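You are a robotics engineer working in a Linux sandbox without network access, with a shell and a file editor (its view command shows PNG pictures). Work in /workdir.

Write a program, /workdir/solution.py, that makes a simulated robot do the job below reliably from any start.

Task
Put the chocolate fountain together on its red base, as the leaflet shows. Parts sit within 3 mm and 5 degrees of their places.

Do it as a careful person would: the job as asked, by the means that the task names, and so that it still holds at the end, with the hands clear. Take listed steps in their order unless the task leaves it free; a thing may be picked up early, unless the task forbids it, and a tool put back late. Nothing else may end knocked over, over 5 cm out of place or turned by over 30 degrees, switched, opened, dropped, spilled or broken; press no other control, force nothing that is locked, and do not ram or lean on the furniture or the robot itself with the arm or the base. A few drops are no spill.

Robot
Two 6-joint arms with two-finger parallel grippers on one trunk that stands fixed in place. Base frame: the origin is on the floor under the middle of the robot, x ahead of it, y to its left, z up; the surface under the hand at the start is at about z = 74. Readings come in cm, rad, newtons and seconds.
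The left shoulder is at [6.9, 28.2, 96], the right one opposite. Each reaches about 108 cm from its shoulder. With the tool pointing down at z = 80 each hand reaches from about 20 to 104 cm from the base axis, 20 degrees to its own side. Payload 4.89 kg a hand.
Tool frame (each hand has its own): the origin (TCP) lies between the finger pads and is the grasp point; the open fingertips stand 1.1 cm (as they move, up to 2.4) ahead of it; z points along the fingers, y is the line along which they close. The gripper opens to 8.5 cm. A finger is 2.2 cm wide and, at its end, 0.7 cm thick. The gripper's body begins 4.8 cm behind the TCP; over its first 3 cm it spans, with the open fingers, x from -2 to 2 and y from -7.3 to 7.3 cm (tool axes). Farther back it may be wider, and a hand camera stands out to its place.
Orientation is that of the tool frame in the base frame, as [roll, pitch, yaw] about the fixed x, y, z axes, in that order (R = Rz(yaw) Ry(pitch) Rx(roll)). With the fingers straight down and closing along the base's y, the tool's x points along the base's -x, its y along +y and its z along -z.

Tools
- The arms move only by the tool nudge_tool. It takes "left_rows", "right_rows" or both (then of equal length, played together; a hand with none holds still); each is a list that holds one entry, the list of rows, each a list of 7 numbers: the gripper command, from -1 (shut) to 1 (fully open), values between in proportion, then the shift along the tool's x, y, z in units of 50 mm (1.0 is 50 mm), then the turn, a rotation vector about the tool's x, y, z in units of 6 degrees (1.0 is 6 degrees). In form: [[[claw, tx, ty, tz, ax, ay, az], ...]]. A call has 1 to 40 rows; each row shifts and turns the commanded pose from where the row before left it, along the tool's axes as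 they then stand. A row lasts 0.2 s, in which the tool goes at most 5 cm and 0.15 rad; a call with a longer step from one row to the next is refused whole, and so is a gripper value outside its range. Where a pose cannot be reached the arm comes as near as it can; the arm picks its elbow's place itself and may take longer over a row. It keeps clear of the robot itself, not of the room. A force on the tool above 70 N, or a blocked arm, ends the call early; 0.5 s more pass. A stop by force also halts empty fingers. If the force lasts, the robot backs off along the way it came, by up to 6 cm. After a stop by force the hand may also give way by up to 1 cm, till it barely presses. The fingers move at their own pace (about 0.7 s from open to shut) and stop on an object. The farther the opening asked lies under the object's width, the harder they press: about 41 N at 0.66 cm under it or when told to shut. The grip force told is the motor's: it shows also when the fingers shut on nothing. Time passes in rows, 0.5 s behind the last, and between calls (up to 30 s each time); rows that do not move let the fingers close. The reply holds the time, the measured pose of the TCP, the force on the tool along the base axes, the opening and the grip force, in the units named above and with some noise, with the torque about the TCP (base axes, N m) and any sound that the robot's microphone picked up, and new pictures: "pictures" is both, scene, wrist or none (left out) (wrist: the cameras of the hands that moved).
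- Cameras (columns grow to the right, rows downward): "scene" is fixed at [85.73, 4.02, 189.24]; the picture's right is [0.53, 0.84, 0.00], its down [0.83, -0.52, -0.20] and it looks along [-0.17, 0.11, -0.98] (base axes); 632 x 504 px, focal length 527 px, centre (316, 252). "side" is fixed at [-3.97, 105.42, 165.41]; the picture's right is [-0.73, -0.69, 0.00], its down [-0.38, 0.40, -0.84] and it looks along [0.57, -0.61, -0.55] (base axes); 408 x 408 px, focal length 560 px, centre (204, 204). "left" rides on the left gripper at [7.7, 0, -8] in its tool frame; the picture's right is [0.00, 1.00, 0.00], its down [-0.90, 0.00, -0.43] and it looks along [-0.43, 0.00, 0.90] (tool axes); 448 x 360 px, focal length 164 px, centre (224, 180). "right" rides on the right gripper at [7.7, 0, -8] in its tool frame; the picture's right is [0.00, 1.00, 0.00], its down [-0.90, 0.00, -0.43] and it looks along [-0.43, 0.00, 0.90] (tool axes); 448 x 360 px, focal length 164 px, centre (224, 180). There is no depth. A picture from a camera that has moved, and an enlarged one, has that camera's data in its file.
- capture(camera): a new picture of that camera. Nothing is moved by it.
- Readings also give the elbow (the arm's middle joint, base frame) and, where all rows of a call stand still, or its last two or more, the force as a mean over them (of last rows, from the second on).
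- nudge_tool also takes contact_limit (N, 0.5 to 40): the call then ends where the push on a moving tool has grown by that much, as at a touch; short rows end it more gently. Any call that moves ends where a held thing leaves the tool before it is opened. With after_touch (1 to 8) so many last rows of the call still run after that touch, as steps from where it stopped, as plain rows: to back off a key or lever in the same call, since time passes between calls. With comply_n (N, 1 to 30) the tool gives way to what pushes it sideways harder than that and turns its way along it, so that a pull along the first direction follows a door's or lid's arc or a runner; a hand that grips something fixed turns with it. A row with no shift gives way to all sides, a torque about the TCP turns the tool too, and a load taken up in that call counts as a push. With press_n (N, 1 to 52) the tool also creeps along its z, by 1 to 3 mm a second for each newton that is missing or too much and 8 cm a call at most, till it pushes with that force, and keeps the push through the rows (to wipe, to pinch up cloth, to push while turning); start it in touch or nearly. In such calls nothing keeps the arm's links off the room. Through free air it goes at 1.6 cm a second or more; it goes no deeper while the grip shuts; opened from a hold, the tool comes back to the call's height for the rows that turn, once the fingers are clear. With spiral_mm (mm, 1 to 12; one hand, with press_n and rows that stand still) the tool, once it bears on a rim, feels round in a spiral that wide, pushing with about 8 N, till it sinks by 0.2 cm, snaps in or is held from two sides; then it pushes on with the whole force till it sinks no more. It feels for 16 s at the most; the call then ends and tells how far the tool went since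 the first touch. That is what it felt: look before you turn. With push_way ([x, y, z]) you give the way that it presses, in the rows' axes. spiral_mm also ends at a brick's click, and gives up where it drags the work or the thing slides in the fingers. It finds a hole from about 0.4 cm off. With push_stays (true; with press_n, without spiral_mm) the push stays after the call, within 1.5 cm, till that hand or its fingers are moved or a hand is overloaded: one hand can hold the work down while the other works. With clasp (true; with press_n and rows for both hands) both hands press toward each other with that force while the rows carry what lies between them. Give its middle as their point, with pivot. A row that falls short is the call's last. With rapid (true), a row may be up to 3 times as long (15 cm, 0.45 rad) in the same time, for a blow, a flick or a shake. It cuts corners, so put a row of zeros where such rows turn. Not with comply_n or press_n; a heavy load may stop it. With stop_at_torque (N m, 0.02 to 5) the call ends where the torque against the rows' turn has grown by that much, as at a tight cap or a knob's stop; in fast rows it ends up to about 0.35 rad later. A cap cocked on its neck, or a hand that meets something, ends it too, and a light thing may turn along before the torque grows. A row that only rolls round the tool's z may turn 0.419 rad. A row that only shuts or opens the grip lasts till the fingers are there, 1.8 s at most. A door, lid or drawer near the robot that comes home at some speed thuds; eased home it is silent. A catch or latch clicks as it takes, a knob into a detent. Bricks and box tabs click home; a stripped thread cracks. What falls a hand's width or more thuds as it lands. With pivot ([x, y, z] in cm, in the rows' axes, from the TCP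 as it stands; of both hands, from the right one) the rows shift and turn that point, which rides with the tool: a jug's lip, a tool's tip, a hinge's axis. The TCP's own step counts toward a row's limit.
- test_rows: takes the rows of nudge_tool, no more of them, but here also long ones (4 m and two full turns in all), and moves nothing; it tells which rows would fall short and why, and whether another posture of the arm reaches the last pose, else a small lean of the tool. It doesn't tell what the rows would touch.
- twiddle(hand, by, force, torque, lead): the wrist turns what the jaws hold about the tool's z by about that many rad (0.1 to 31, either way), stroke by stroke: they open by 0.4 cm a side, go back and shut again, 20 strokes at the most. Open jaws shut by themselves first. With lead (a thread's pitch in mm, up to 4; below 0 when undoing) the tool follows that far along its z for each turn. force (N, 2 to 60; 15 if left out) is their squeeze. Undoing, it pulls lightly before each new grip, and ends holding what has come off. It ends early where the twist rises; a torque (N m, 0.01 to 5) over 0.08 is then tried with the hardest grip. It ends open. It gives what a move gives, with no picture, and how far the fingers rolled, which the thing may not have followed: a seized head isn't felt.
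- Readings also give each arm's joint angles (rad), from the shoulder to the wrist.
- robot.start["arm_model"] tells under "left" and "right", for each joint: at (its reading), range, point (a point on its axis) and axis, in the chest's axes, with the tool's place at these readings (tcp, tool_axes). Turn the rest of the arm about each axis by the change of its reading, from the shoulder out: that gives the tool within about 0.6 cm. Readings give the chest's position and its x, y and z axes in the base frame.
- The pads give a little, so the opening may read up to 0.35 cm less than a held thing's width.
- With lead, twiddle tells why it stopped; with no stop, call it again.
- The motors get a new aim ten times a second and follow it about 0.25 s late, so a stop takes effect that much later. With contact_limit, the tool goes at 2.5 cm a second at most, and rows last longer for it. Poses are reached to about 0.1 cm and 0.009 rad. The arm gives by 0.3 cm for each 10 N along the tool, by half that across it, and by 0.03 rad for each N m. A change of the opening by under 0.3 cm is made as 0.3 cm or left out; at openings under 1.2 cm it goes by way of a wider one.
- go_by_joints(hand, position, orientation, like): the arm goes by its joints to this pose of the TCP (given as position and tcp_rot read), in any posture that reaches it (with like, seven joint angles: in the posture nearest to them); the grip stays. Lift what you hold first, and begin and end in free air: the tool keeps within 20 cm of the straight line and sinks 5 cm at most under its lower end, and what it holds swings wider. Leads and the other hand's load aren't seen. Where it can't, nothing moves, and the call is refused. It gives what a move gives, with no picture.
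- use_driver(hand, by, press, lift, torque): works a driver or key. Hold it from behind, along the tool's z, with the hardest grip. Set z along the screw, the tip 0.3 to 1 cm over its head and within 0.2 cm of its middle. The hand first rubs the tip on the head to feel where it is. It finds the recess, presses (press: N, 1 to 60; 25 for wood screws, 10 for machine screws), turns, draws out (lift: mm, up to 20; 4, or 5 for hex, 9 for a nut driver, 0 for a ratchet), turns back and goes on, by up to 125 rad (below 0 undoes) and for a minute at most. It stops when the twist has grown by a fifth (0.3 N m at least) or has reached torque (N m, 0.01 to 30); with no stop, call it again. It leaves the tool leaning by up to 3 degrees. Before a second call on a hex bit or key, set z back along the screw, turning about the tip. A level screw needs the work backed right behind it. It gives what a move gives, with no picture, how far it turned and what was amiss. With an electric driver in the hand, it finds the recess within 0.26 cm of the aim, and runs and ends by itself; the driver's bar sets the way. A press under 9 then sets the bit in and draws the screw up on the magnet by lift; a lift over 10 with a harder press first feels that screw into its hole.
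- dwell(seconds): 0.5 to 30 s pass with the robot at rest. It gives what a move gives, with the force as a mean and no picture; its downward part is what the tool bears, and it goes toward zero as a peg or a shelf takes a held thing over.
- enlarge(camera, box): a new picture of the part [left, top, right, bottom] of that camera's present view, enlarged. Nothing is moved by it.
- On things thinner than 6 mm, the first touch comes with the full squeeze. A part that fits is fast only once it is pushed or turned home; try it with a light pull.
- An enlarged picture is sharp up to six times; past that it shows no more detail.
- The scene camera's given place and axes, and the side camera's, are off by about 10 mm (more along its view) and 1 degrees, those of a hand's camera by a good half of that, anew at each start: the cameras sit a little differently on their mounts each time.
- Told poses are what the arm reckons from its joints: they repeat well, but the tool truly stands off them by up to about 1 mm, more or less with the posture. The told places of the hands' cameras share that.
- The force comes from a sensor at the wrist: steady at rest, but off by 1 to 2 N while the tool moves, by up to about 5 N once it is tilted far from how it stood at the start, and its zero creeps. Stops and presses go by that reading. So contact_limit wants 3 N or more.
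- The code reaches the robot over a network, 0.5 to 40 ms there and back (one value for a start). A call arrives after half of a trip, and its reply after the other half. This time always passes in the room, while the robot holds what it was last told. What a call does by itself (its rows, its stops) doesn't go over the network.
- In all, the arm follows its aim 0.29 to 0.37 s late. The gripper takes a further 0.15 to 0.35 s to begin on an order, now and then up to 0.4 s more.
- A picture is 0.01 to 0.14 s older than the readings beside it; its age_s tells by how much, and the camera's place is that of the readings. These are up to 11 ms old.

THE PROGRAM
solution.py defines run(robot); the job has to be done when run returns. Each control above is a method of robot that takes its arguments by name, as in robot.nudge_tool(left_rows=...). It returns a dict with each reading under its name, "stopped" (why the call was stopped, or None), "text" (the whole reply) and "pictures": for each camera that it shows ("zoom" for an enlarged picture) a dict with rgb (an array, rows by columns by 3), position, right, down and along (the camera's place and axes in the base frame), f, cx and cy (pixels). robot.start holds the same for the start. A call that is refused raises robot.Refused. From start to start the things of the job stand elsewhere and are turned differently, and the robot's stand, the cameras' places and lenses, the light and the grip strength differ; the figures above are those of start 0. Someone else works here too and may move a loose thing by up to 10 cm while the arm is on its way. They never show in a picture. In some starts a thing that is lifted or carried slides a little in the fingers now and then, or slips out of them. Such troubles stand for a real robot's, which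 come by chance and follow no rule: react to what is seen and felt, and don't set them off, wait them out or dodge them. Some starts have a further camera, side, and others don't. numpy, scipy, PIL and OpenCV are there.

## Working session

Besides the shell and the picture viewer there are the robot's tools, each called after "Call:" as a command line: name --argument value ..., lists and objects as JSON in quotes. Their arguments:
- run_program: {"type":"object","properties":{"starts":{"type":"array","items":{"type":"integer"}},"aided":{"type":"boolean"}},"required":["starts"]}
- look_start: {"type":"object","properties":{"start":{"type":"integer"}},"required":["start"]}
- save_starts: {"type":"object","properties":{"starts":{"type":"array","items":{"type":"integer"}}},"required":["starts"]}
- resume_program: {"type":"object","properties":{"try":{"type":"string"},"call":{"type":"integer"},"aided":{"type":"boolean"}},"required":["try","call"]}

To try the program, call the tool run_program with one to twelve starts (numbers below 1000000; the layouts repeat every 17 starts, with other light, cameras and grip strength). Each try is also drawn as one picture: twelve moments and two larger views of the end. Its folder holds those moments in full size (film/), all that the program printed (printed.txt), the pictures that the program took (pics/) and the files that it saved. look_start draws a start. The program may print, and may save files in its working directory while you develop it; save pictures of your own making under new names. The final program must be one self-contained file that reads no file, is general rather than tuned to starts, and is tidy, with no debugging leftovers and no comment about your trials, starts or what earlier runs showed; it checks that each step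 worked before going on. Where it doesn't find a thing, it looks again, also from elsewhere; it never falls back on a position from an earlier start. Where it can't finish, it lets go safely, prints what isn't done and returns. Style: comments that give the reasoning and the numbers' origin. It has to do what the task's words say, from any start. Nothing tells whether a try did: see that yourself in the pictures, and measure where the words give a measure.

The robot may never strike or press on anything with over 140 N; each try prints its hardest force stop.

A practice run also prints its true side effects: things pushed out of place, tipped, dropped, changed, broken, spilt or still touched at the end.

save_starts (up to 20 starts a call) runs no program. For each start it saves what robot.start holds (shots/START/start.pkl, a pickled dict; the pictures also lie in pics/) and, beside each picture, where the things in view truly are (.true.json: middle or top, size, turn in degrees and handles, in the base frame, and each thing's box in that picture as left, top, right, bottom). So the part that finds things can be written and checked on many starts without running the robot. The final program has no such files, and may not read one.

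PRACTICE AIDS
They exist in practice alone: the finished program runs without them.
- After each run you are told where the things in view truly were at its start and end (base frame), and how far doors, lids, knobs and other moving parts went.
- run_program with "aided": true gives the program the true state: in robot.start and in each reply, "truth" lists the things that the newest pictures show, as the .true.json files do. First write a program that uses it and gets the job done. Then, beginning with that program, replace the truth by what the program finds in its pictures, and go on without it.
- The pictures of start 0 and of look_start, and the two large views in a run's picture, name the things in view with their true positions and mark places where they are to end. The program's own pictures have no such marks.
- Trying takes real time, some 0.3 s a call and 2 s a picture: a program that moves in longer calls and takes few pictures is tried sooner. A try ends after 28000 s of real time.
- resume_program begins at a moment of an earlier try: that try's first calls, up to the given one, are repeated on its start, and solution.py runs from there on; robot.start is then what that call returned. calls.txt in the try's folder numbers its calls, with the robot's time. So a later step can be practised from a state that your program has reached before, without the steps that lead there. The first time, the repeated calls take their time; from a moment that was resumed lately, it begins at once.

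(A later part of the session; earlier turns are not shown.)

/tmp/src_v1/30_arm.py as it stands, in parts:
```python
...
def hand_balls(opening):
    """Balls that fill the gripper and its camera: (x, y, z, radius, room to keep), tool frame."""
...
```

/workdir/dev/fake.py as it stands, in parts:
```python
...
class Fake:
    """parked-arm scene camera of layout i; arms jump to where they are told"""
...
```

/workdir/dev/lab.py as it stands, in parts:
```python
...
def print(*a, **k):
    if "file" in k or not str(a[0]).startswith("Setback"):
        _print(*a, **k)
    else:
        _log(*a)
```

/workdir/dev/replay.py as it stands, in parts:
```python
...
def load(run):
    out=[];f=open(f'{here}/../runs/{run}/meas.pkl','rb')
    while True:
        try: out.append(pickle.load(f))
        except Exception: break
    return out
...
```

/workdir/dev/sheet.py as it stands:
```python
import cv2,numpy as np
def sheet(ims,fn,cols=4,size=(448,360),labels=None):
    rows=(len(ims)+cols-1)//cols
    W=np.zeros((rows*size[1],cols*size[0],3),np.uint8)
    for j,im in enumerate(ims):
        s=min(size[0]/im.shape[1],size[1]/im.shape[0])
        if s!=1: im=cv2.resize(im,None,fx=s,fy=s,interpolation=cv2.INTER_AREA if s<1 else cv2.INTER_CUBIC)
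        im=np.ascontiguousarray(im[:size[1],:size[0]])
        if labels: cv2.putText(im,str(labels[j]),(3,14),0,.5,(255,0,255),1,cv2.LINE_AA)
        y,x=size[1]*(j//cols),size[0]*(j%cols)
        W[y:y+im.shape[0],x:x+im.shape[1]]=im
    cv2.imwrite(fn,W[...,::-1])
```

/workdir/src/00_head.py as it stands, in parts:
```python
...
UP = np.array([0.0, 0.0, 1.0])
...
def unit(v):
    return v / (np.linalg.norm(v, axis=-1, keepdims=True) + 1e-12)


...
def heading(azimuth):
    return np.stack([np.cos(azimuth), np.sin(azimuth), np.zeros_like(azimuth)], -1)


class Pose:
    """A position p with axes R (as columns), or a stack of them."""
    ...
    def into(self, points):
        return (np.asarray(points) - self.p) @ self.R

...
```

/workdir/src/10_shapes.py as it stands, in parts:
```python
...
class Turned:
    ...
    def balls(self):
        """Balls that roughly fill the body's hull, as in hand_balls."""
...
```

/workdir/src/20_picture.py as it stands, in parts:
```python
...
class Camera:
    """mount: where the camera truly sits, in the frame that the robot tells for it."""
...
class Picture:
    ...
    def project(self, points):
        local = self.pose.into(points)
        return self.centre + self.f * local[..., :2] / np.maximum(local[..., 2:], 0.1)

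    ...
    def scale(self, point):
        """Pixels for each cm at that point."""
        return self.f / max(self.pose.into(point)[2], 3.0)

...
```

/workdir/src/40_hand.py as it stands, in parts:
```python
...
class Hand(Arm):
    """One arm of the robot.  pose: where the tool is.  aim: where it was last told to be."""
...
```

```bash
cd /workdir; cat dev/lib.py dev/state.py dev/debug.py dev/ed.py; python3 - <<'P'
import pickle,numpy as np
s=pickle.load(open('shots/0/start.pkl','rb'))
np.set_printoptions(precision=2,suppress=True)
for k,v in s['arm_model']['left'].items(): print(k,np.array(v))
P
grep -n "moved" runs/016_start133/log.txt; ls runs | tail -15
```

```text
import glob,os,sys
here=_here=os.path.dirname(os.path.abspath(__file__))
for _f in sorted(glob.glob(_here+'/../src/[0-9]*.py')): exec(compile(open(_f).read(),_f,'exec'))
import pickle,time,json
from sheet import sheet
def draw(pic,items,im=None,spacing=5.,k=1):
    im=pic.rgb.copy() if im is None else im
    if k!=1 and im.shape[0]==pic.rgb.shape[0]: im=cv2.resize(im,None,fx=k,fy=k,interpolation=cv2.INTER_CUBIC)
    for sh,po in items:
        u,n=pic.trace(*pic.edges(sh,po,items,spacing))
        if not len(u): continue
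        w,wo=pic.nearest_edges(u,n,2)
        for p,ok in zip(u,(wo>.3)&(np.abs(w)<1.25)): cv2.circle(im,tuple((((p+.5)*k-.5)*16).astype(int)),14,(0,255,0) if ok else (255,0,255),-1,cv2.LINE_AA,4)
    return im
NAMES={'fountain base':'base','fountain basin':'basin','spiral auger':'auger','fountain column':'column','large fountain tier':'large tier','medium fountain tier':'medium tier','small fountain tier':'small tier','fountain crown':'crown','fountain leaflet':'leaflet','blue fountain board':'board'}
def truth(i):
    th={}
    for f in glob.glob(f'{_here}/../shots/{i}/pics/*.true.json'):
        for t in json.load(open(f))['things']: th[NAMES[t['name']]]=t
    return th
# offline: rebuild a Job from runs/RUN/states.pkl at a call
from fake import *
def states(run):
    f=open(f'{here}/../runs/{run}/states.pkl','rb');S=[]
    while True:
        try:S.append(pickle.load(f))
        except EOFError:break
    return S
def job_at(run,call):
    s=[s for s in states(run) if s['call']>=call][0]
    start=pickle.load(open(f'{here}/../runs/{run}/start.pkl','rb'))
    for p in start['pictures'].values(): p['rgb']=np.zeros(p['rgb'],np.uint8)
    f=Fake.__new__(Fake);f.start=start;f.rows=0;f.tool={}
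    j=Job(f);P=lambda p:p and Pose(*p)
    j.board,j.setbacks,j.looks=P(s['board']),s['setbacks'],s['looks']
    for n,t in j.things.items(): t.pose,t.seated,t.fell=P(s['things'][n][0]),*s['things'][n][1:]
    for c in [j.scene]+[h.camera for h in j.hands]: c.mount=P(s['mounts'][c.name])
    for h,d in zip(j.hands,s['hands']):
        h.pose,h.aim,h.held,h.load=P(d['pose']),P(d['aim']),P(d['held']),j.things.get(d['load']);h.__dict__.update(d['plain']);f.tool[h.name]=h.aim
    return j
def show(j):
    print('board',j.board.p.round(1),np.degrees(turn_vector(j.board.R)[2]).round(0))
    for n,t in j.things.items():
        if t.pose: print(f'  {n:12s}',(t.pose.p if n=='leaflet' else t.middle).round(1),t.pose.z.round(2),round(np.degrees(angle(t.pose.z,UP))),'seated'*t.seated,'fell'*t.fell)
if __name__=='__main__':
    show(job_at(sys.argv[1],int(sys.argv[2])))
import time as _time, pickle as _pickle, traceback as _tb
np.set_printoptions(precision=2, suppress=True, linewidth=200)
_log_file = open("log.txt", "w")
_state = {"t": 0.0, "n": 0, "truth": {}, "calls": 0, "job": None}
_NAMES = {'fountain base': 'base', 'fountain basin': 'basin', 'spiral auger': 'auger', 'fountain column': 'column', 'large fountain tier': 'large tier', 'medium fountain tier': 'medium tier', 'small fountain tier': 'small tier', 'fountain crown': 'crown'}


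def _log(*a):
    print(f"[{_state['t']:6.1f} c{_state['calls']}]", *a, file=_log_file, flush=True)


class _Spy:
    def __init__(self, robot):
        self._r = robot
        self.start, self.Refused = robot.start, robot.Refused

    def __getattr__(self, name):
        f = getattr(self._r, name)

        def call(**kw):
            r = f(**kw)
            _state["calls"] += 1
            _state["t"] = r.get("t", _state["t"])
            _state["last"] = r
            if r.get("truth"):
                tr = r["truth"]
                tr = tr["things"] if isinstance(tr, dict) else tr
                _state["truth"] = {_NAMES.get(t["name"]): t for t in tr}
            if r.get("stopped"):
                _log("   STOPPED", r["stopped"])
            for line in r.get("text", "").splitlines():
                if "sound" in line.lower() or "heard" in line.lower():
                    _log("   SOUND", line[:200])
            return r
        return call


def _draw(pic, shape, pose, others):
    im = pic.rgb.copy()
    u, n = pic.trace(*pic.edges(shape, pose, others, 7.0))
    if len(u):
        w, wo = pic.nearest_edges(u, n, 2)
        for p, ok in zip(u, (wo > .3) & (np.abs(w) < 1.25)):
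            cv2.circle(im, tuple((p * 16).astype(int).tolist()), 14, (0, 255, 0) if ok else (255, 0, 255), -1, cv2.LINE_AA, 4)
    return im, len(u)


_pin_down = pin_down


def pin_down(picture, shape, expected, spread, others=()):
    pose, support = _pin_down(picture, shape, expected, spread, others)
    _state["n"] += 1
    name = next((t.name for t in _state["job"].things.values() if t.shape is shape), "other")
    im, count = _draw(picture, shape, pose, others)
    cv2.imwrite(f"m{_state['n']:03d}.jpg", im[..., ::-1])
    mid = pose.out(shape.middle)
    tr = _state["truth"].get(name)
    extra = f" ERR {mid - tr['centre']} tilt {tr['tilt']}" if tr else ""
    _log(f"  m{_state['n']:03d} {picture.camera.name} {name} s={support:.2f} n={count} sp={spread[0]} mid={mid} d={mid - expected.out(shape.middle)} ax={100 * pose.z}{extra}")
    names = {id(t.shape): t.name for t in _state["job"].things.values()}
    _pickle.dump(dict(name=name, cam=picture.camera.name, call=_state["calls"], told=(picture.told.p, picture.told.R), mount=(picture.camera.mount.p, picture.camera.mount.R),
                      f=picture.f, centre=picture.centre, png=cv2.imencode(".png", picture.rgb)[1], expected=(expected.p, expected.R), pose=(pose.p, pose.R), spread=spread, support=support,
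                      others=[(names.get(id(s)), p.p, p.R) for s, p in others], covers=[(p.out(b.centres), b.radii) for b, p in picture.covers], truth=tr), _meas_file)
    _meas_file.flush()
    return pose, support


_meas_file = open("meas.pkl", "wb")
_follow = Hand.follow


def _follow_logged(self, poses, **options):
    want = poses[-1]
    r = _follow(self, poses, **options)
    _log(f"   {self.name} {len(poses)} rows {options or ''} at {self.pose.p} off {10 * (self.pose.p - want.p)}mm rot {1000 * turn_vector(self.pose.R @ want.R.T)} F {self.force} open {self.opening:.2f} {(r or '')[:25]}", f"miss {10 * _state['job'].to_seat(self.load)}" if self.load else "")
    return r


Hand.follow = _follow_logged


def _trace(cls, name):
    f = getattr(cls, name)

    def traced(self, *a, **k):
        _state["job"] = self
        _log(name.upper(), *[getattr(x, "name", x if isinstance(x, (int, float)) else "") for x in a])
        t = _time.process_time()
        try:
            r = f(self, *a, **k)
        except Mishap as e:
            _log("MISHAP in", name, e)
            raise
        if name == "plan":
            _log("  plan:", r[0].name, round(np.degrees(np.arctan2(r[1].tool.z[0], -r[1].tool.z[2]))), r[1].width, r[2] and (r[2].p, r[2].z), f"cpu {_time.process_time() - t:.1f}")
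        return r
    setattr(cls, name, traced)


for _n in ("begin", "survey", "calibrate", "plan", "fetch", "seat", "line_up", "slide_on", "find_stack", "look_for", "put_down", "recover", "check_neighbours", "park"):
    if hasattr(Job, _n):
        _trace(Job, _n)
_adjust = adjust


def adjust(sightings, base):
    r = _adjust(sightings, base)
    _log("misfits", r)
    for c in {s.camera for s in sightings}:
        _log("mount", c.name, c.mount.p, 1000 * turn_vector(c.mount.R))
    for t in {s.thing for s in sightings}:
        _log("mark", t.name, t.middle, 100 * t.pose.z)
    return r


_run = run


def run(robot):
    try:
        _run(_Spy(robot))
    except Exception:
        _log(_tb.format_exc())
        print(_tb.format_exc()[-600:])
    _log("END")


_state_file = open("states.pkl", "wb")


def _pp(p):
    return None if p is None else (p.p.copy(), p.R.copy())


def _dump_state(job, at):
    _pickle.dump(dict(call=_state["calls"], t=_state["t"], at=at, board=_pp(job.board), setbacks=job.setbacks, looks=job.looks,
                      things={n: (_pp(t.pose), t.seated, t.fell) for n, t in job.things.items()},
                      mounts={c.name: _pp(c.mount) for c in [job.scene] + [h.camera for h in job.hands]},
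                      hands=[dict(pose=_pp(h.pose), aim=_pp(h.aim), held=_pp(h.held), load=h.load and h.load.name,
                                  plain={k: getattr(h, k) for k in ("q", "opening", "force", "asked", "gape", "thinnest")}) for h in job.hands]), _state_file)
    _state_file.flush()


def _dumping(name):
    f = getattr(Job, name)

    def dumped(self, *a, **k):
        _dump_state(self, name)
        try:
            return f(self, *a, **k)
        except Mishap:
            raise
        except Exception:
            _log("CRASH", _tb.format_exc())
            print("CRASH")
            raise
    setattr(Job, name, dumped)


_dumping("work_on")
_dumping("recover")
_init = Job.__init__


def _init_saving(self, robot):
    start = {k: v for k, v in robot.start.items() if k not in ("pictures", "truth")}
    start["pictures"] = {n: {k: (np.shape(v) if k == "rgb" else v) for k, v in p.items()} for n, p in robot.start["pictures"].items()}
    _pickle.dump(start, open("start.pkl", "wb"))
    _init(self, robot)


Job.__init__ = _init_saving
def sub(path, old, new):
    path='/workdir/src/'+path
    s=open(path).read()
    assert s.count(old)==1, (path, old[:60], s.count(old))
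    open(path,'w').write(s.replace(old,new))
def between(path, start, end, new):
    path='/workdir/src/'+path
    s=open(path).read()
    a=s.index(start); b=s.index(end,a) if end else len(s)
    open(path,'w').write(s[:a]+new+s[b:])
at [-0.07  0.1   0.    1.64  1.73  1.57 -0.06]
range [[-2.97  2.97]
 [-1.66  1.95]
 [ 0.    0.  ]
 [ 0.03  2.86]
 [-1.15  4.76]
 [-2.97  2.97]
 [-3.05  3.05]]
point [[ 6.   42.    0.  ]
 [ 6.93 28.23  0.  ]
 [ 6.93 28.23  0.  ]
 [10.1  41.57 42.31]
 [48.7  44.17 35.98]
 [49.55 31.49 35.98]
 [59.52 32.17 25.97]]
axis [[ 0.    0.   -1.  ]
 [-0.07  1.    0.  ]
 [ 0.    0.    0.  ]
 [-0.07  1.    0.  ]
 [ 0.07 -1.    0.  ]
 [ 1.    0.07 -0.  ]
 [ 0.   -0.    1.  ]]
slides [False False False False False False False]
tcp [59.5  32.17 11.76]
tool_axes [[-1. -0.  0.]
 [-0.  1.  0.]
 [-0.  0. -1.]]
78:[ 102.0 c81] MISHAP in check_neighbours the small tier has been moved
79:[ 102.0 c81] MISHAP in fetch the small tier has been moved
99:[ 121.9 c94] MISHAP in check_neighbours the small tier has been moved
100:[ 121.9 c94] MISHAP in fetch the small tier has been moved
015_start126
015_start127
015_start128
016_start129
016_start130
016_start131
016_start132
016_start133
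016_start134
016_start135
016_start136
016_start137
016_start138
016_start139
016_start140
```

```bash
cd /workdir; sed -n 70,102p runs/016_start133/log.txt | cut -c1-200; ls runs/016_start133/ | grep -v "^m[0-9]" ; ls runs/016_start133/pics | head -20; cat dev/fake.py
```

```text
[  84.9 c78]   m043 scene crown s=0.83 n=239 sp=0.5 mid=[77.87 42.15 76.68] d=[ 0.03  0.05 -0.13] ax=[  0.51  -0.09 100.  ]
[  84.9 c79]   m044 scene other s=0.86 n=205 sp=0.5 mid=[ 59.54 -25.04  82.7 ] d=[-0.16  0.04  0.33] ax=[  0.91  -0.3  100.  ]
[  84.9 c79] PLAN basin
[  84.9 c79]   plan: left 40 3.2 None cpu 0.9
[  84.9 c79] FETCH left basin 
[ 102.0 c80]    left 26 rows  at [73.11 -6.36 96.38] off [ 0.59  0.84 -0.52]mm rot [1.71 1.72 1.46] F [ 0.2  1.7 -0.7] open 8.53  
[ 102.0 c80] CHECK_NEIGHBOURS left  basin
[ 102.0 c81]   m045 scene small tier s=0.24 n=218 sp=0.6 mid=[53.06 27.38 76.84] d=[-0.   -0.   -0.01] ax=[  0.31  -0.26 100.  ]
[ 102.0 c81] MISHAP in check_neighbours the small tier has been moved
[ 102.0 c81] MISHAP in fetch the small tier has been moved
[ 102.0 c81] RECOVER
[ 102.0 c81] SURVEY
[ 102.0 c81] PARK
[ 108.7 c82]    left 26 rows  at [ 29.96  62.02 111.98] off [-0.4  0.2 -0.2]mm rot [1.45 3.85 4.59] F [ 0.7 -0.1  0.2] open 8.53  
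[ 108.7 c83] FIND_STACK 
[ 108.7 c85]   m046 scene base s=0.77 n=396 sp=0.5 mid=[70.04 11.19 80.45] d=[-0.23 -0.07 -0.1 ] ax=[  0.65   0.17 100.  ]
[ 108.7 c86]   m047 scene basin s=0.93 n=831 sp=0.25 mid=[71.1  -9.93 76.5 ] d=[ 0.04  0.01 -0.09] ax=[  0.47  -0.23 100.  ]
[ 108.7 c87]   m048 scene large tier s=0.99 n=297 sp=0.25 mid=[72.07 30.12 77.14] d=[ 0.01  0.01 -0.04] ax=[  0.81  -0.14 100.  ]
[ 108.7 c88]   m049 scene medium tier s=0.97 n=255 sp=0.25 mid=[61.44 47.06 77.05] d=[ 0.  0. -0.] ax=[  0.51  -0.07 100.  ]
[ 108.7 c89]   m050 scene small tier s=0.98 n=218 sp=0.25 mid=[53.07 27.39 76.83] d=[ 0.01  0.01 -0.02] ax=[  0.36  -0.27 100.  ]
[ 108.7 c90]   m051 scene column s=0.79 n=242 sp=0.25 mid=[ 78.79 -44.66  76.24] d=[ 0.02 -0.   -0.04] ax=[  2.31 -99.7   -7.44]
[ 108.7 c91]   m052 scene crown s=0.84 n=240 sp=0.25 mid=[77.83 42.12 76.74] d=[ 0.    0.   -0.01] ax=[  0.56  -0.08 100.  ]
[ 108.7 c92]   m053 scene auger s=0.89 n=136 sp=0.25 mid=[ 59.39 -25.03  83.41] d=[ 0.01 -0.01  0.01] ax=[  0.72  -0.03 100.  ]
[ 108.7 c92] PLAN basin
[ 108.7 c92]   plan: left 40 3.2 None cpu 0.9
[ 108.7 c92] FETCH left basin 
[ 121.9 c93]    left 26 rows  at [73.13 -6.3  96.39] off [ 0.79  1.44 -0.42]mm rot [-0.03  2.71  0.45] F [ 0.5  2.  -1.1] open 8.53  
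[ 121.9 c93] CHECK_NEIGHBOURS left  basin
[ 121.9 c94]   m054 scene small tier s=0.23 n=217 sp=0.6 mid=[53.07 27.39 76.85] d=[0. 0. 0.] ax=[ 0.69  1.09 99.99]
[ 121.9 c94] MISHAP in check_neighbours the small tier has been moved
[ 121.9 c94] MISHAP in fetch the small tier has been moved
[ 121.9 c94] RECOVER
[ 121.9 c94] SURVEY
calls.txt
film
film.png
log.txt
meas.pkl
pics
printed.txt
solution.py
start.pkl
states.pkl
000_left.json
000_left.png
000_right.json
000_right.png
000_scene.json
000_scene.png
000_side.json
000_side.png
004_scene.json
004_scene.png
005_zoom.json
005_zoom.png
006_zoom.json
006_zoom.png
007_zoom.json
007_zoom.png
008_zoom.json
008_zoom.png
009_zoom.json
009_zoom.png
from lib import *
def load_pic(f):
    d=json.load(open(f));d={k:(np.array(v) if isinstance(v,list) else v) for k,v in d.items()}
    d['rgb']=cv2.imread(f[:-5]+'.png')[...,::-1].copy();return d
class Fake:
    """parked-arm scene camera of layout i; arms jump to where they are told"""
    class Refused(Exception): pass
    def __init__(s,i,parked=True):
        s.start=pickle.load(open(f'{here}/../shots/{i}/start.pkl','rb'));s.n=0
        d=glob.glob(f'{here}/../runs/00[56]_start{i}/pics')[0]
        s.full=load_pic(sorted(glob.glob(d+'/*_scene.json'))[-1])
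        H,W=s.full['rgb'].shape[:2]
        s.big=cv2.resize(s.full['rgb'],(4*W,4*H),interpolation=cv2.INTER_CUBIC)
        for f in glob.glob(d+'/*_zoom.json'):
            z=load_pic(f);x=int(round(4*s.full['cx']-z['cx']));y=int(round(4*s.full['cy']-z['cy']))
            s.big[y:y+H,x:x+W]=z['rgb']
        s.tool={}
        for h in('left','right'):
            s.tool[h]=Pose(s.start[h+'_position'],Rotation.from_euler('xyz',s.start[h+'_tcp_rot']).as_matrix())
        s.rows=0
    def capture(s,camera): s.n+=1;return {'pictures':{camera:s.full}}
    def enlarge(s,camera,box):
        s.n+=1;H,W=s.full['rgb'].shape[:2];l,t,r,b=box;k=min(W/(r-l),H/(b-t))
        src=s.big if k>=3.5 else cv2.GaussianBlur(s.big,(0,0),1.2/k)
        M=np.array([[k/4,0,-k*l+k/8-.5],[0,k/4,-k*t+k/8-.5]])
        z=dict(s.full);z['rgb']=cv2.warpAffine(src,M,(W,H),flags=cv2.INTER_LINEAR,borderMode=cv2.BORDER_REPLICATE)
        z['f']=z['f']*k;z['cx']=(z['cx']-l)*k;z['cy']=(z['cy']-t)*k
        return {'pictures':{'zoom':z}}
    def nudge_tool(s,left_rows=None,right_rows=None,**kw):
        h='left' if left_rows else 'right';rows=(left_rows or right_rows)[0];s.rows+=len(rows)+4
        for r in rows:
            r=np.array(r);assert np.linalg.norm(r[1:4])<=1 and np.linalg.norm(r[4:])*np.radians(6)<=.15,r
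            s.tool[h]=s.tool[h]@Pose(r[1:4]*5,turn(r[4:]*np.radians(6)))
        q,_=Arm(h,s.start).joints(s.tool[h])
        return {'stopped':None,h+'_position':s.tool[h].p,h+'_tcp_rot':Rotation.from_matrix(s.tool[h].R).as_euler('xyz'),h+'_joint angles':np.insert(q,2,0),h+'_opening':(r[0]+1)/2*8.5,h+'_wrist_force':[0,0,0]}
```

```bash
cd /workdir/dev; cat > t_cover.py <<'P'
from fake import *
ims=[]
for i in (0,5):
    s=pickle.load(open(f'../shots/{i}/start.pkl','rb'))
    f=Fake.__new__(Fake);f.start=s
    for cam in ('scene','side'):
        if cam not in s['pictures']: continue
        c=Camera(f,cam);pic=c.first;im=cv2.resize(pic.rgb,None,fx=1.5,fy=1.5)
        for h in ('left','right'):
            hand=Hand(f,h);ce,r,_=hand.balls(hand.q,hand_balls(8.5));ce=ce[0]
            q=hand.q;ahead,left=heading(np.array(-hand.side*q[0])),heading(np.array(np.pi/2-hand.side*q[0]));inward=-hand.side*left
            up=ahead*np.sin(q[1])+UP*np.cos(q[1])
            extra=[hand.shoulder+13.8*inward+k*up for k in np.linspace(0,42.5,8)]+[hand.shoulder+42.5*up+b*inward for b in (4,9,16)]
            for p,rr,col in [(p,rr,(0,255,0)) for p,rr in zip(ce,r) if rr>2]+[(p,6.0,(255,0,255)) for p in extra]:
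                u=pic.project(p)*1.5;cv2.circle(im,tuple(u.astype(int).tolist()),int(1.5*rr*pic.scale(p)),col,1,cv2.LINE_AA)
        ims.append(cv2.copyMakeBorder(im,0,756-im.shape[0],0,0,cv2.BORDER_CONSTANT))
cv2.imwrite('../pics/a.png',np.hstack(ims[:2])[...,::-1])
P
python3 t_cover.py
```

```text
(no output)
```

View /workdir/pics/a.png

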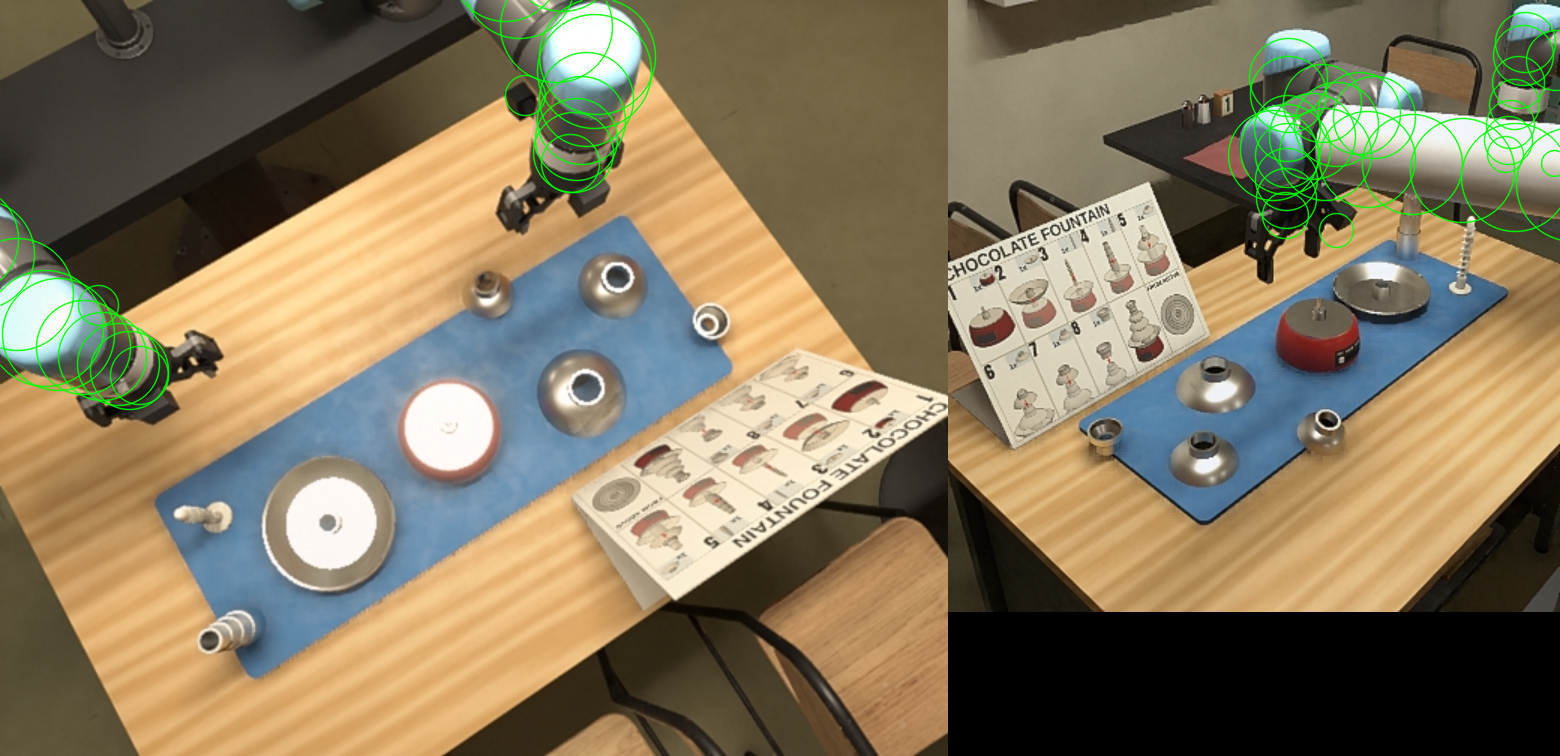

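```bash
cd /workdir/dev; cat > t_cover2.py <<'P'
from state import *
run='016_start133'
f=open(f'../runs/{run}/meas.pkl','rb');M=[]
while True:
    try:M.append(pickle.load(f))
    except EOFError:break
m=M[44];im=cv2.imdecode(m['png'],1)
cam=Pose(*m['told'])@Pose(*m['mount'])
for ce,r in m['covers']:
    for k,(p,rr) in enumerate(zip(ce,r)):
        l=cam.into(p)
        if rr>2 and l[2]>5:
            u=m['centre']+m['f']*l[:2]/l[2];R=rr*m['f']/l[2]
            if np.linalg.norm(u-[316,252])<R+600: print(k-len(r),p.round(1),u.round(0),round(R))
            cv2.circle(im,tuple(u.astype(int).tolist()),int(R),(0,255,0),1,cv2.LINE_AA)
cv2.imwrite('../pics/a.png',im[...,::-1])
P
python3 t_cover2.py
```

```text
-17 [ 37.7  33.1 122.9] [-367.   46.] 172
-16 [ 42.4  31.8 122.1] [-248.  -82.] 168
-15 [ 47.1  30.5 121.4] [-133. -204.] 164
-14 [ 51.7  29.2 120.6] [ -24. -321.] 161
-13 [ 56.4  27.9 119.9] [  81. -433.] 157
```

View /workdir/pics/a.png

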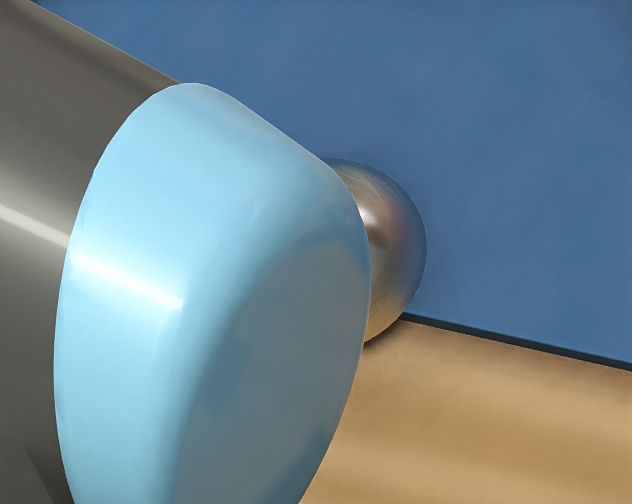

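```bash
cd /workdir/dev; cat > t_cover2.py <<'P'
from state import *
run='016_start133'
f=open(f'../runs/{run}/meas.pkl','rb');M=[]
while True:
    try:M.append(pickle.load(f))
    except EOFError:break
m=M[44];im=cv2.imdecode(m['png'],1)
im=cv2.copyMakeBorder(im,500,200,600,100,cv2.BORDER_CONSTANT)
cam=Pose(*m['told'])@Pose(*m['mount'])
ce,r=m['covers'][0]
elbow=ce[-17];inward=unit(ce[-5]-ce[-8]);print(inward,cam.p)
L=[(p,rr,(0,255,0)) for p,rr in zip(ce,r) if rr>2]+[(elbow+b*inward,6.,(255,0,255)) for b in (5,10,15,18)]
for p,rr,col in L:
    l=cam.into(p)
    u=m['centre']+m['f']*l[:2]/l[2]+[600,500];R=rr*m['f']/l[2]
    cv2.circle(im,tuple(u.astype(int).tolist()),int(R),col,2,cv2.LINE_AA)
cv2.imwrite('../pics/a.png',cv2.resize(im[...,::-1],None,fx=.5,fy=.5,interpolation=cv2.INTER_AREA))
P
python3 t_cover2.py
```

```text
[-0.26865844 -0.96323551  0.        ] [  0.83614014 -16.16430687 224.51135722]
```

View /workdir/pics/a.png

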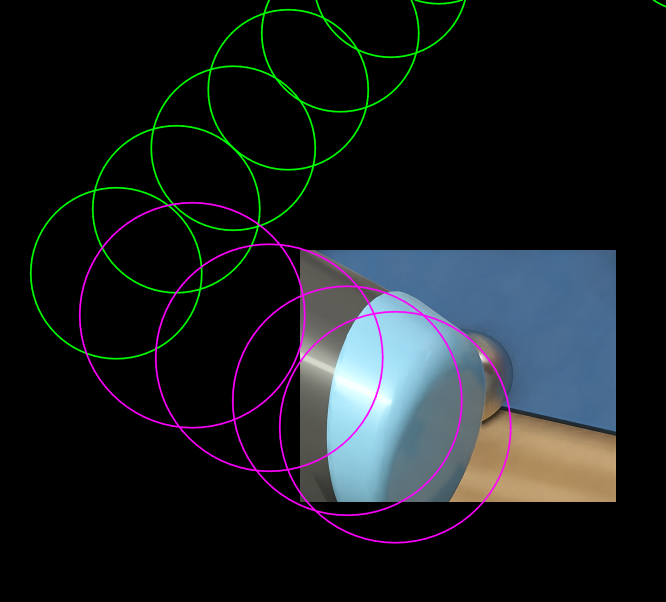

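```bash
cd /workdir; cat dev/lab.py; cat dev/story.py; grep -h "MISHAP in" runs/01[26]_*/log.txt | sed 's/.*MISHAP in [a-z_]* //' | sort | uniq -c | sort -rn; awk 'length>110' src/*.py | wc -l; awk 'length>105' src/*.py | wc -l;  awk 'length>100' src/*.py | wc -l
```

```text
# ---- drop lab: lets parts fall on purpose, to exercise the recovery
_rng = np.random.default_rng()
_MODES = {"basin": {"none": 2, "transit": 1, "stack": 1}, "auger": {"transit": 1, "stack": 2},
          "column": {"none": 3, "transit": 1, "stack": 2}, "large tier": {"stack": 1, "flip": 1},
          "medium tier": {"stack": 1, "flip": 1}, "small tier": {"stack": 1, "flip": 1}, "crown": {"stack": 1, "flip": 1}}
_dropped = set()
_seat = Job.seat


def _lab_seat(self, hand, tool):
    thing = hand.load
    if thing.name in _dropped:
        return _seat(self, hand, tool)
    _dropped.add(thing.name)
    w = _MODES[thing.name]
    mode = _rng.choice(list(w), p=np.array(list(w.values())) / sum(w.values()))
    if mode == "none":
        return _seat(self, hand, tool)
    hover = tool.shifted((SEATS[thing.name].free + 2.8) * UP)
    if mode == "transit":
        way = self.route(hand, hover)
        q = np.vstack([np.linspace(a, b, 20) for a, b in zip(way, way[1:])])
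        p = hand.frames(q)[0].p
        s = np.r_[0, np.cumsum(np.linalg.norm(np.diff(p, axis=0), axis=1))]
        k = np.searchsorted(s, _rng.uniform(.1, .8) * s[-1])
        hand.by_joints(way[:k // 20 + 1] + [q[k]])
    elif mode == "stack":
        way = unit((hand.pose.p - hover.p) * [1, 1, 0])
        self.go(hand, hover.shifted(_rng.uniform(1.5, 9) * turn(_rng.normal() * .5 * UP) @ way))
    else:
        grip = Grip(hand.held.inverse(), hand.opening, 0.0)
        for _ in range(200):
            lean = _rng.uniform(2.2, 2.7)
            pose = posed(thing.shape, thing.middle * [1, 1, 0] + (86 + _rng.uniform(0, 4)) * UP, np.sin(lean) * heading(_rng.uniform(0, 7)) + np.cos(lean) * UP)
            st = self.stance(hand, thing, grip, pose, 1.0)
            if st:
                self.go(hand, st[1])
                break
    _log("LAB drop", thing.name, mode, thing.middle, "lean", round(angle(thing.pose.z, UP), 2), "stack", self.things["base"].pose.p[:2])
    thing.pose, thing.fell = None, True
    hand.let_go()
    raise Mishap(f"lab {thing.name} {mode}")


Job.seat = _lab_seat
_scatter = scatter
_sc_file = open("scatter.pkl", "wb")


def scatter(picture, shape, spots):
    t = _time.process_time()
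    r = _scatter(picture, shape, spots)
    job = _state["job"]
    names = {id(t.shape): t.name for t in job.things.values()}
    name = names[id(shape)]
    tr = _state["truth"].get(name)
    _log("  scatter", name, len(spots), f"cpu {_time.process_time() - t:.1f}", [(round(float(s), 2), p.out(shape.middle).round(1).tolist(), round(angle(p.z, UP), 1)) for s, p in r[:2]], "TRUE", tr and (tr["centre"], tr["tilt"]))
    _pickle.dump(dict(name=name, cam=picture.camera.name, told=(picture.told.p, picture.told.R), mount=(picture.camera.mount.p, picture.camera.mount.R),
                      f=picture.f, centre=picture.centre, png=cv2.imencode(".png", picture.rgb)[1], spots=spots,
                      others=[(names.get(id(s)), p.p, p.R) for s, p in job.others()], covers=[(p.out(b.centres), b.radii) for b, p in picture.covers], truth=tr), _sc_file)
    _sc_file.flush()
    return r


_assemble = Job.assemble


def _lab_assemble(self):
    global TRIES
    TRIES = 6
    while True:
        _assemble(self)
        if not self.to_do() or self.to_do()[0].name in ("base", "basin", "column"):
            return
        thing = self.to_do()[0]
        _log("LAB gave up", thing.name)
        print("GAVE UP", thing.name)
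        self.withdraw()
        keep = thing.pose
        if keep is not None:
            self.things["old " + thing.name] = Thing("old", copy.copy(thing.shape))
            self.things["old " + thing.name].pose = keep
        thing.seated, thing.fell, self.setbacks = True, False, 0
        thing.pose = self.seat_of(thing)
        self.find_stack = lambda cameras: False


Job.assemble = _lab_assemble
_print = print


def print(*a, **k):
    if "file" in k or not str(a[0]).startswith("Setback"):
        _print(*a, **k)
    else:
        _log(*a)
import sys,re,glob
for run in sys.argv[1:]:
  for f in sorted(glob.glob(f'/workdir/runs/{run}*/log.txt')):
    print('==',f.split('/')[-2]);out=''
    for l in open(f):
        l=re.sub(r'\s+',' ',l.strip());c=re.match(r'\[.*?c(\d+)\] (.*)',l)
        if not c: continue
        c,l=c.groups()
        if l.startswith('LAB drop'): out+=f'\n DROP c{c} '+' '.join(l.split('[')[0].split()[2:])
        elif l.startswith('PEEK'):
            m=re.match(r'PEEK (\S+) (\S+).*?(\d+)\)$',l);out+=(f' {m[1]}:' if m[2]=='held' else '>')+m[3] if m else '>?'
        elif l.startswith('plan:'):
            m=re.match(r'plan: (\w)\w+ (\S+) (\S+) (.*) cpu',l);z=re.search(r'([-\d.]+) ?\]\)\)',m[4]);out+=f' [{m[1]}{m[2]}/{float(m[3]):.1f}'+(f' via {float(z[1]):.1f}' if z else '')+']'
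        elif l.startswith('Setback') and 'lab' not in l: out+=f' !c{c} '+l[9:].replace('the ','').replace('hand ','')[:32]+'!'
        elif l.startswith('LOOK_FOR'): out+=' LOOK'
        elif l.startswith('CRASH'): out+=' CRASH'
        elif l.startswith('STOPPED') and 'contact' not in l and 'touch' not in l: out+=' <'+l[8:50]+'>'
        elif l.startswith('LAB end') or l.startswith('LAB gave'): out+=' => '+l[4:]
    print(out.strip('\n'))
      8 the left hand does not see the small tier
      4 the small tier has been moved
      4 the column slipped out of the fingers
      4 the basin slipped out of the fingers
      2 the large tier slipped out of the fingers
      1 the small tier slipped out of the fingers
      1 the right hand does not see the basin
      1 the medium tier slipped out of the fingers
      1 the crown slipped out of the fingers
      1 the column does not sit right
      1 the auger slipped out of the fingers
7
35
101
```

```bash
cd /workdir; for f in $(grep -l "does not see" runs/01[26]_*/log.txt); do echo == $f; grep -B4 -A3 "MISHAP in fetch the .* does not see\|MISHAP in seat the .* does not see" $f | cut -c1-170 | head -24; done | head -120
```

```text
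== runs/012_start103/log.txt
[ 358.6 c225]    left 1 rows  at [50.98 34.64 87.74] off [ 0.49 -0.04 -0.55]mm rot [1.09 0.56 0.18] F [-0.1  1.   1.6] open 6.09  
[ 358.6 c226]   m096 left small tier s=0.97 n=291 sp=0.6 mid=[48.71 30.59 76.54] d=[ 0.13  0.   -0.31] ax=[-18.66   0.22  98.24]
[ 361.0 c227]    left 5 rows  at [49.97 32.74 82.69] off [ 0.34  0.29 -1.2 ]mm rot [1.09 0.56 0.18] F [-0.4  1.2  1.4] open 6.09  
[ 361.0 c228]   m097 left small tier s=0.39 n=327 sp=0.25 mid=[48.46 30.62 76.63] d=[-0.3  -0.05 -0.22] ax=[-6.49 -1.88 99.77]
[ 361.0 c228] MISHAP in fetch the left hand does not see the small tier
[ 361.0 c228] RECOVER
[ 361.0 c228] SURVEY
[ 361.0 c228] PARK
--
[ 379.1 c241]    left 1 rows  at [52.44 30.6  88.18] off [ 0.41  0.12 -0.57]mm rot [1.22 1.87 2.57] F [-1.   0.9  0.9] open 6.09  
[ 379.1 c242]   m103 left small tier s=0.97 n=278 sp=0.6 mid=[48.72 30.61 76.56] d=[ 0.14  0.02 -0.29] ax=[-18.78   0.29  98.22]
[ 381.4 c243]    left 5 rows  at [50.74 30.6  83.07] off [ 0.38 -0.08  0.02]mm rot [1.22 1.87 2.57] F [-0.7  0.6  1. ] open 6.09  
[ 381.4 c244]   m104 left small tier s=0.36 n=313 sp=0.25 mid=[48.47 30.63 76.39] d=[-0.3   0.02 -0.46] ax=[-4.22 -0.91 99.91]
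[ 381.4 c244] MISHAP in fetch the left hand does not see the small tier
[ 381.4 c244] RECOVER
[ 381.4 c244] SURVEY
[ 381.4 c244] PARK
--
[ 413.5 c271]   m116 left small tier s=0.97 n=274 sp=0.6 mid=[48.72 30.62 76.54] d=[-0.06  0.39 -0.31] ax=[-18.71   0.29  98.23]
[ 416.3 c272]    left 5 rows  at [52.58 30.66 88.26] off [-0.02  0.42  0.23]mm rot [-3.52 -0.13  1.36] F [-0.3  0.8  0.4] open 6.09  
[ 417.9 c273]    left 5 rows  at [50.67 30.7  83.09] off [-0.31  0.82  0.22]mm rot [-3.52 -0.13  1.36] F [-0.3  1.2  1.2] open 6.09  
[ 417.9 c274]   m117 left small tier s=0.38 n=316 sp=0.25 mid=[48.46 30.61 76.39] d=[-0.31 -0.01 -0.46] ax=[-4.66 -1.55 99.88]
[ 417.9 c274] MISHAP in fetch the left hand does not see the small tier
[ 417.9 c274] RECOVER
== runs/012_start107/log.txt
[ 419.4 c248]    left 1 rows  at [52.37 22.79 88.24] off [-0.96 -0.49 -0.85]mm rot [-4.82  0.4  -1.68] F [-2.2  0.4  0.4] open 6.03  
[ 419.4 c249]   m106 left small tier s=0.94 n=286 sp=0.6 mid=[50.26 21.82 76.55] d=[ 0.08 -0.09 -0.05] ax=[-19.58  -0.07  98.06]
[ 421.9 c250]    left 5 rows  at [51.1  22.24 82.94] off [-1.08 -0.73 -0.76]mm rot [-3.71 -1.81 -1.5 ] F [-1.6  1.   0.5] open 6.03  
[ 421.9 c251]   m107 left small tier s=0.08 n=317 sp=0.25 mid=[49.39 21.83 76.53] d=[-0.86  0.01 -0.09] ax=[-21.37  -1.96  97.67]
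[ 421.9 c251] MISHAP in fetch the left hand does not see the small tier
[ 421.9 c251] RECOVER
[ 421.9 c251] SURVEY
[ 421.9 c251] PARK
== runs/012_start109/log.txt
[ 105.3 c80]    right 1 rows  at [ 77.75 -18.88  87.09] off [-0.08  0.34 -0.38]mm rot [-0.67  0.74  2.12] F [-2.9  1.8  0.8] open 5.21  
[ 105.3 c81]   m046 right basin s=0.93 n=462 sp=0.6 mid=[ 74.96 -16.09  76.52] d=[-0.   -0.05 -0.06] ax=[  0.41  -0.27 100.  ]
[ 107.7 c82]    right 5 rows  at [ 76.47 -17.48  81.88] off [ 0.01  1.2  -0.55]mm rot [-2.04  1.86 -0.89] F [-2.7  1.8  1.4] open 5.21  
[ 107.7 c83]   m047 right basin s=0.05 n=383 sp=0.25 mid=[ 74.8  -15.89  76.95] d=[-0.16  0.2   0.4 ] ax=[-0.35 -2.14 99.98]
[ 107.7 c83] MISHAP in fetch the right hand does not see the basin
[ 107.7 c83] RECOVER
[ 107.7 c83] SURVEY
[ 107.7 c83] PARK
```

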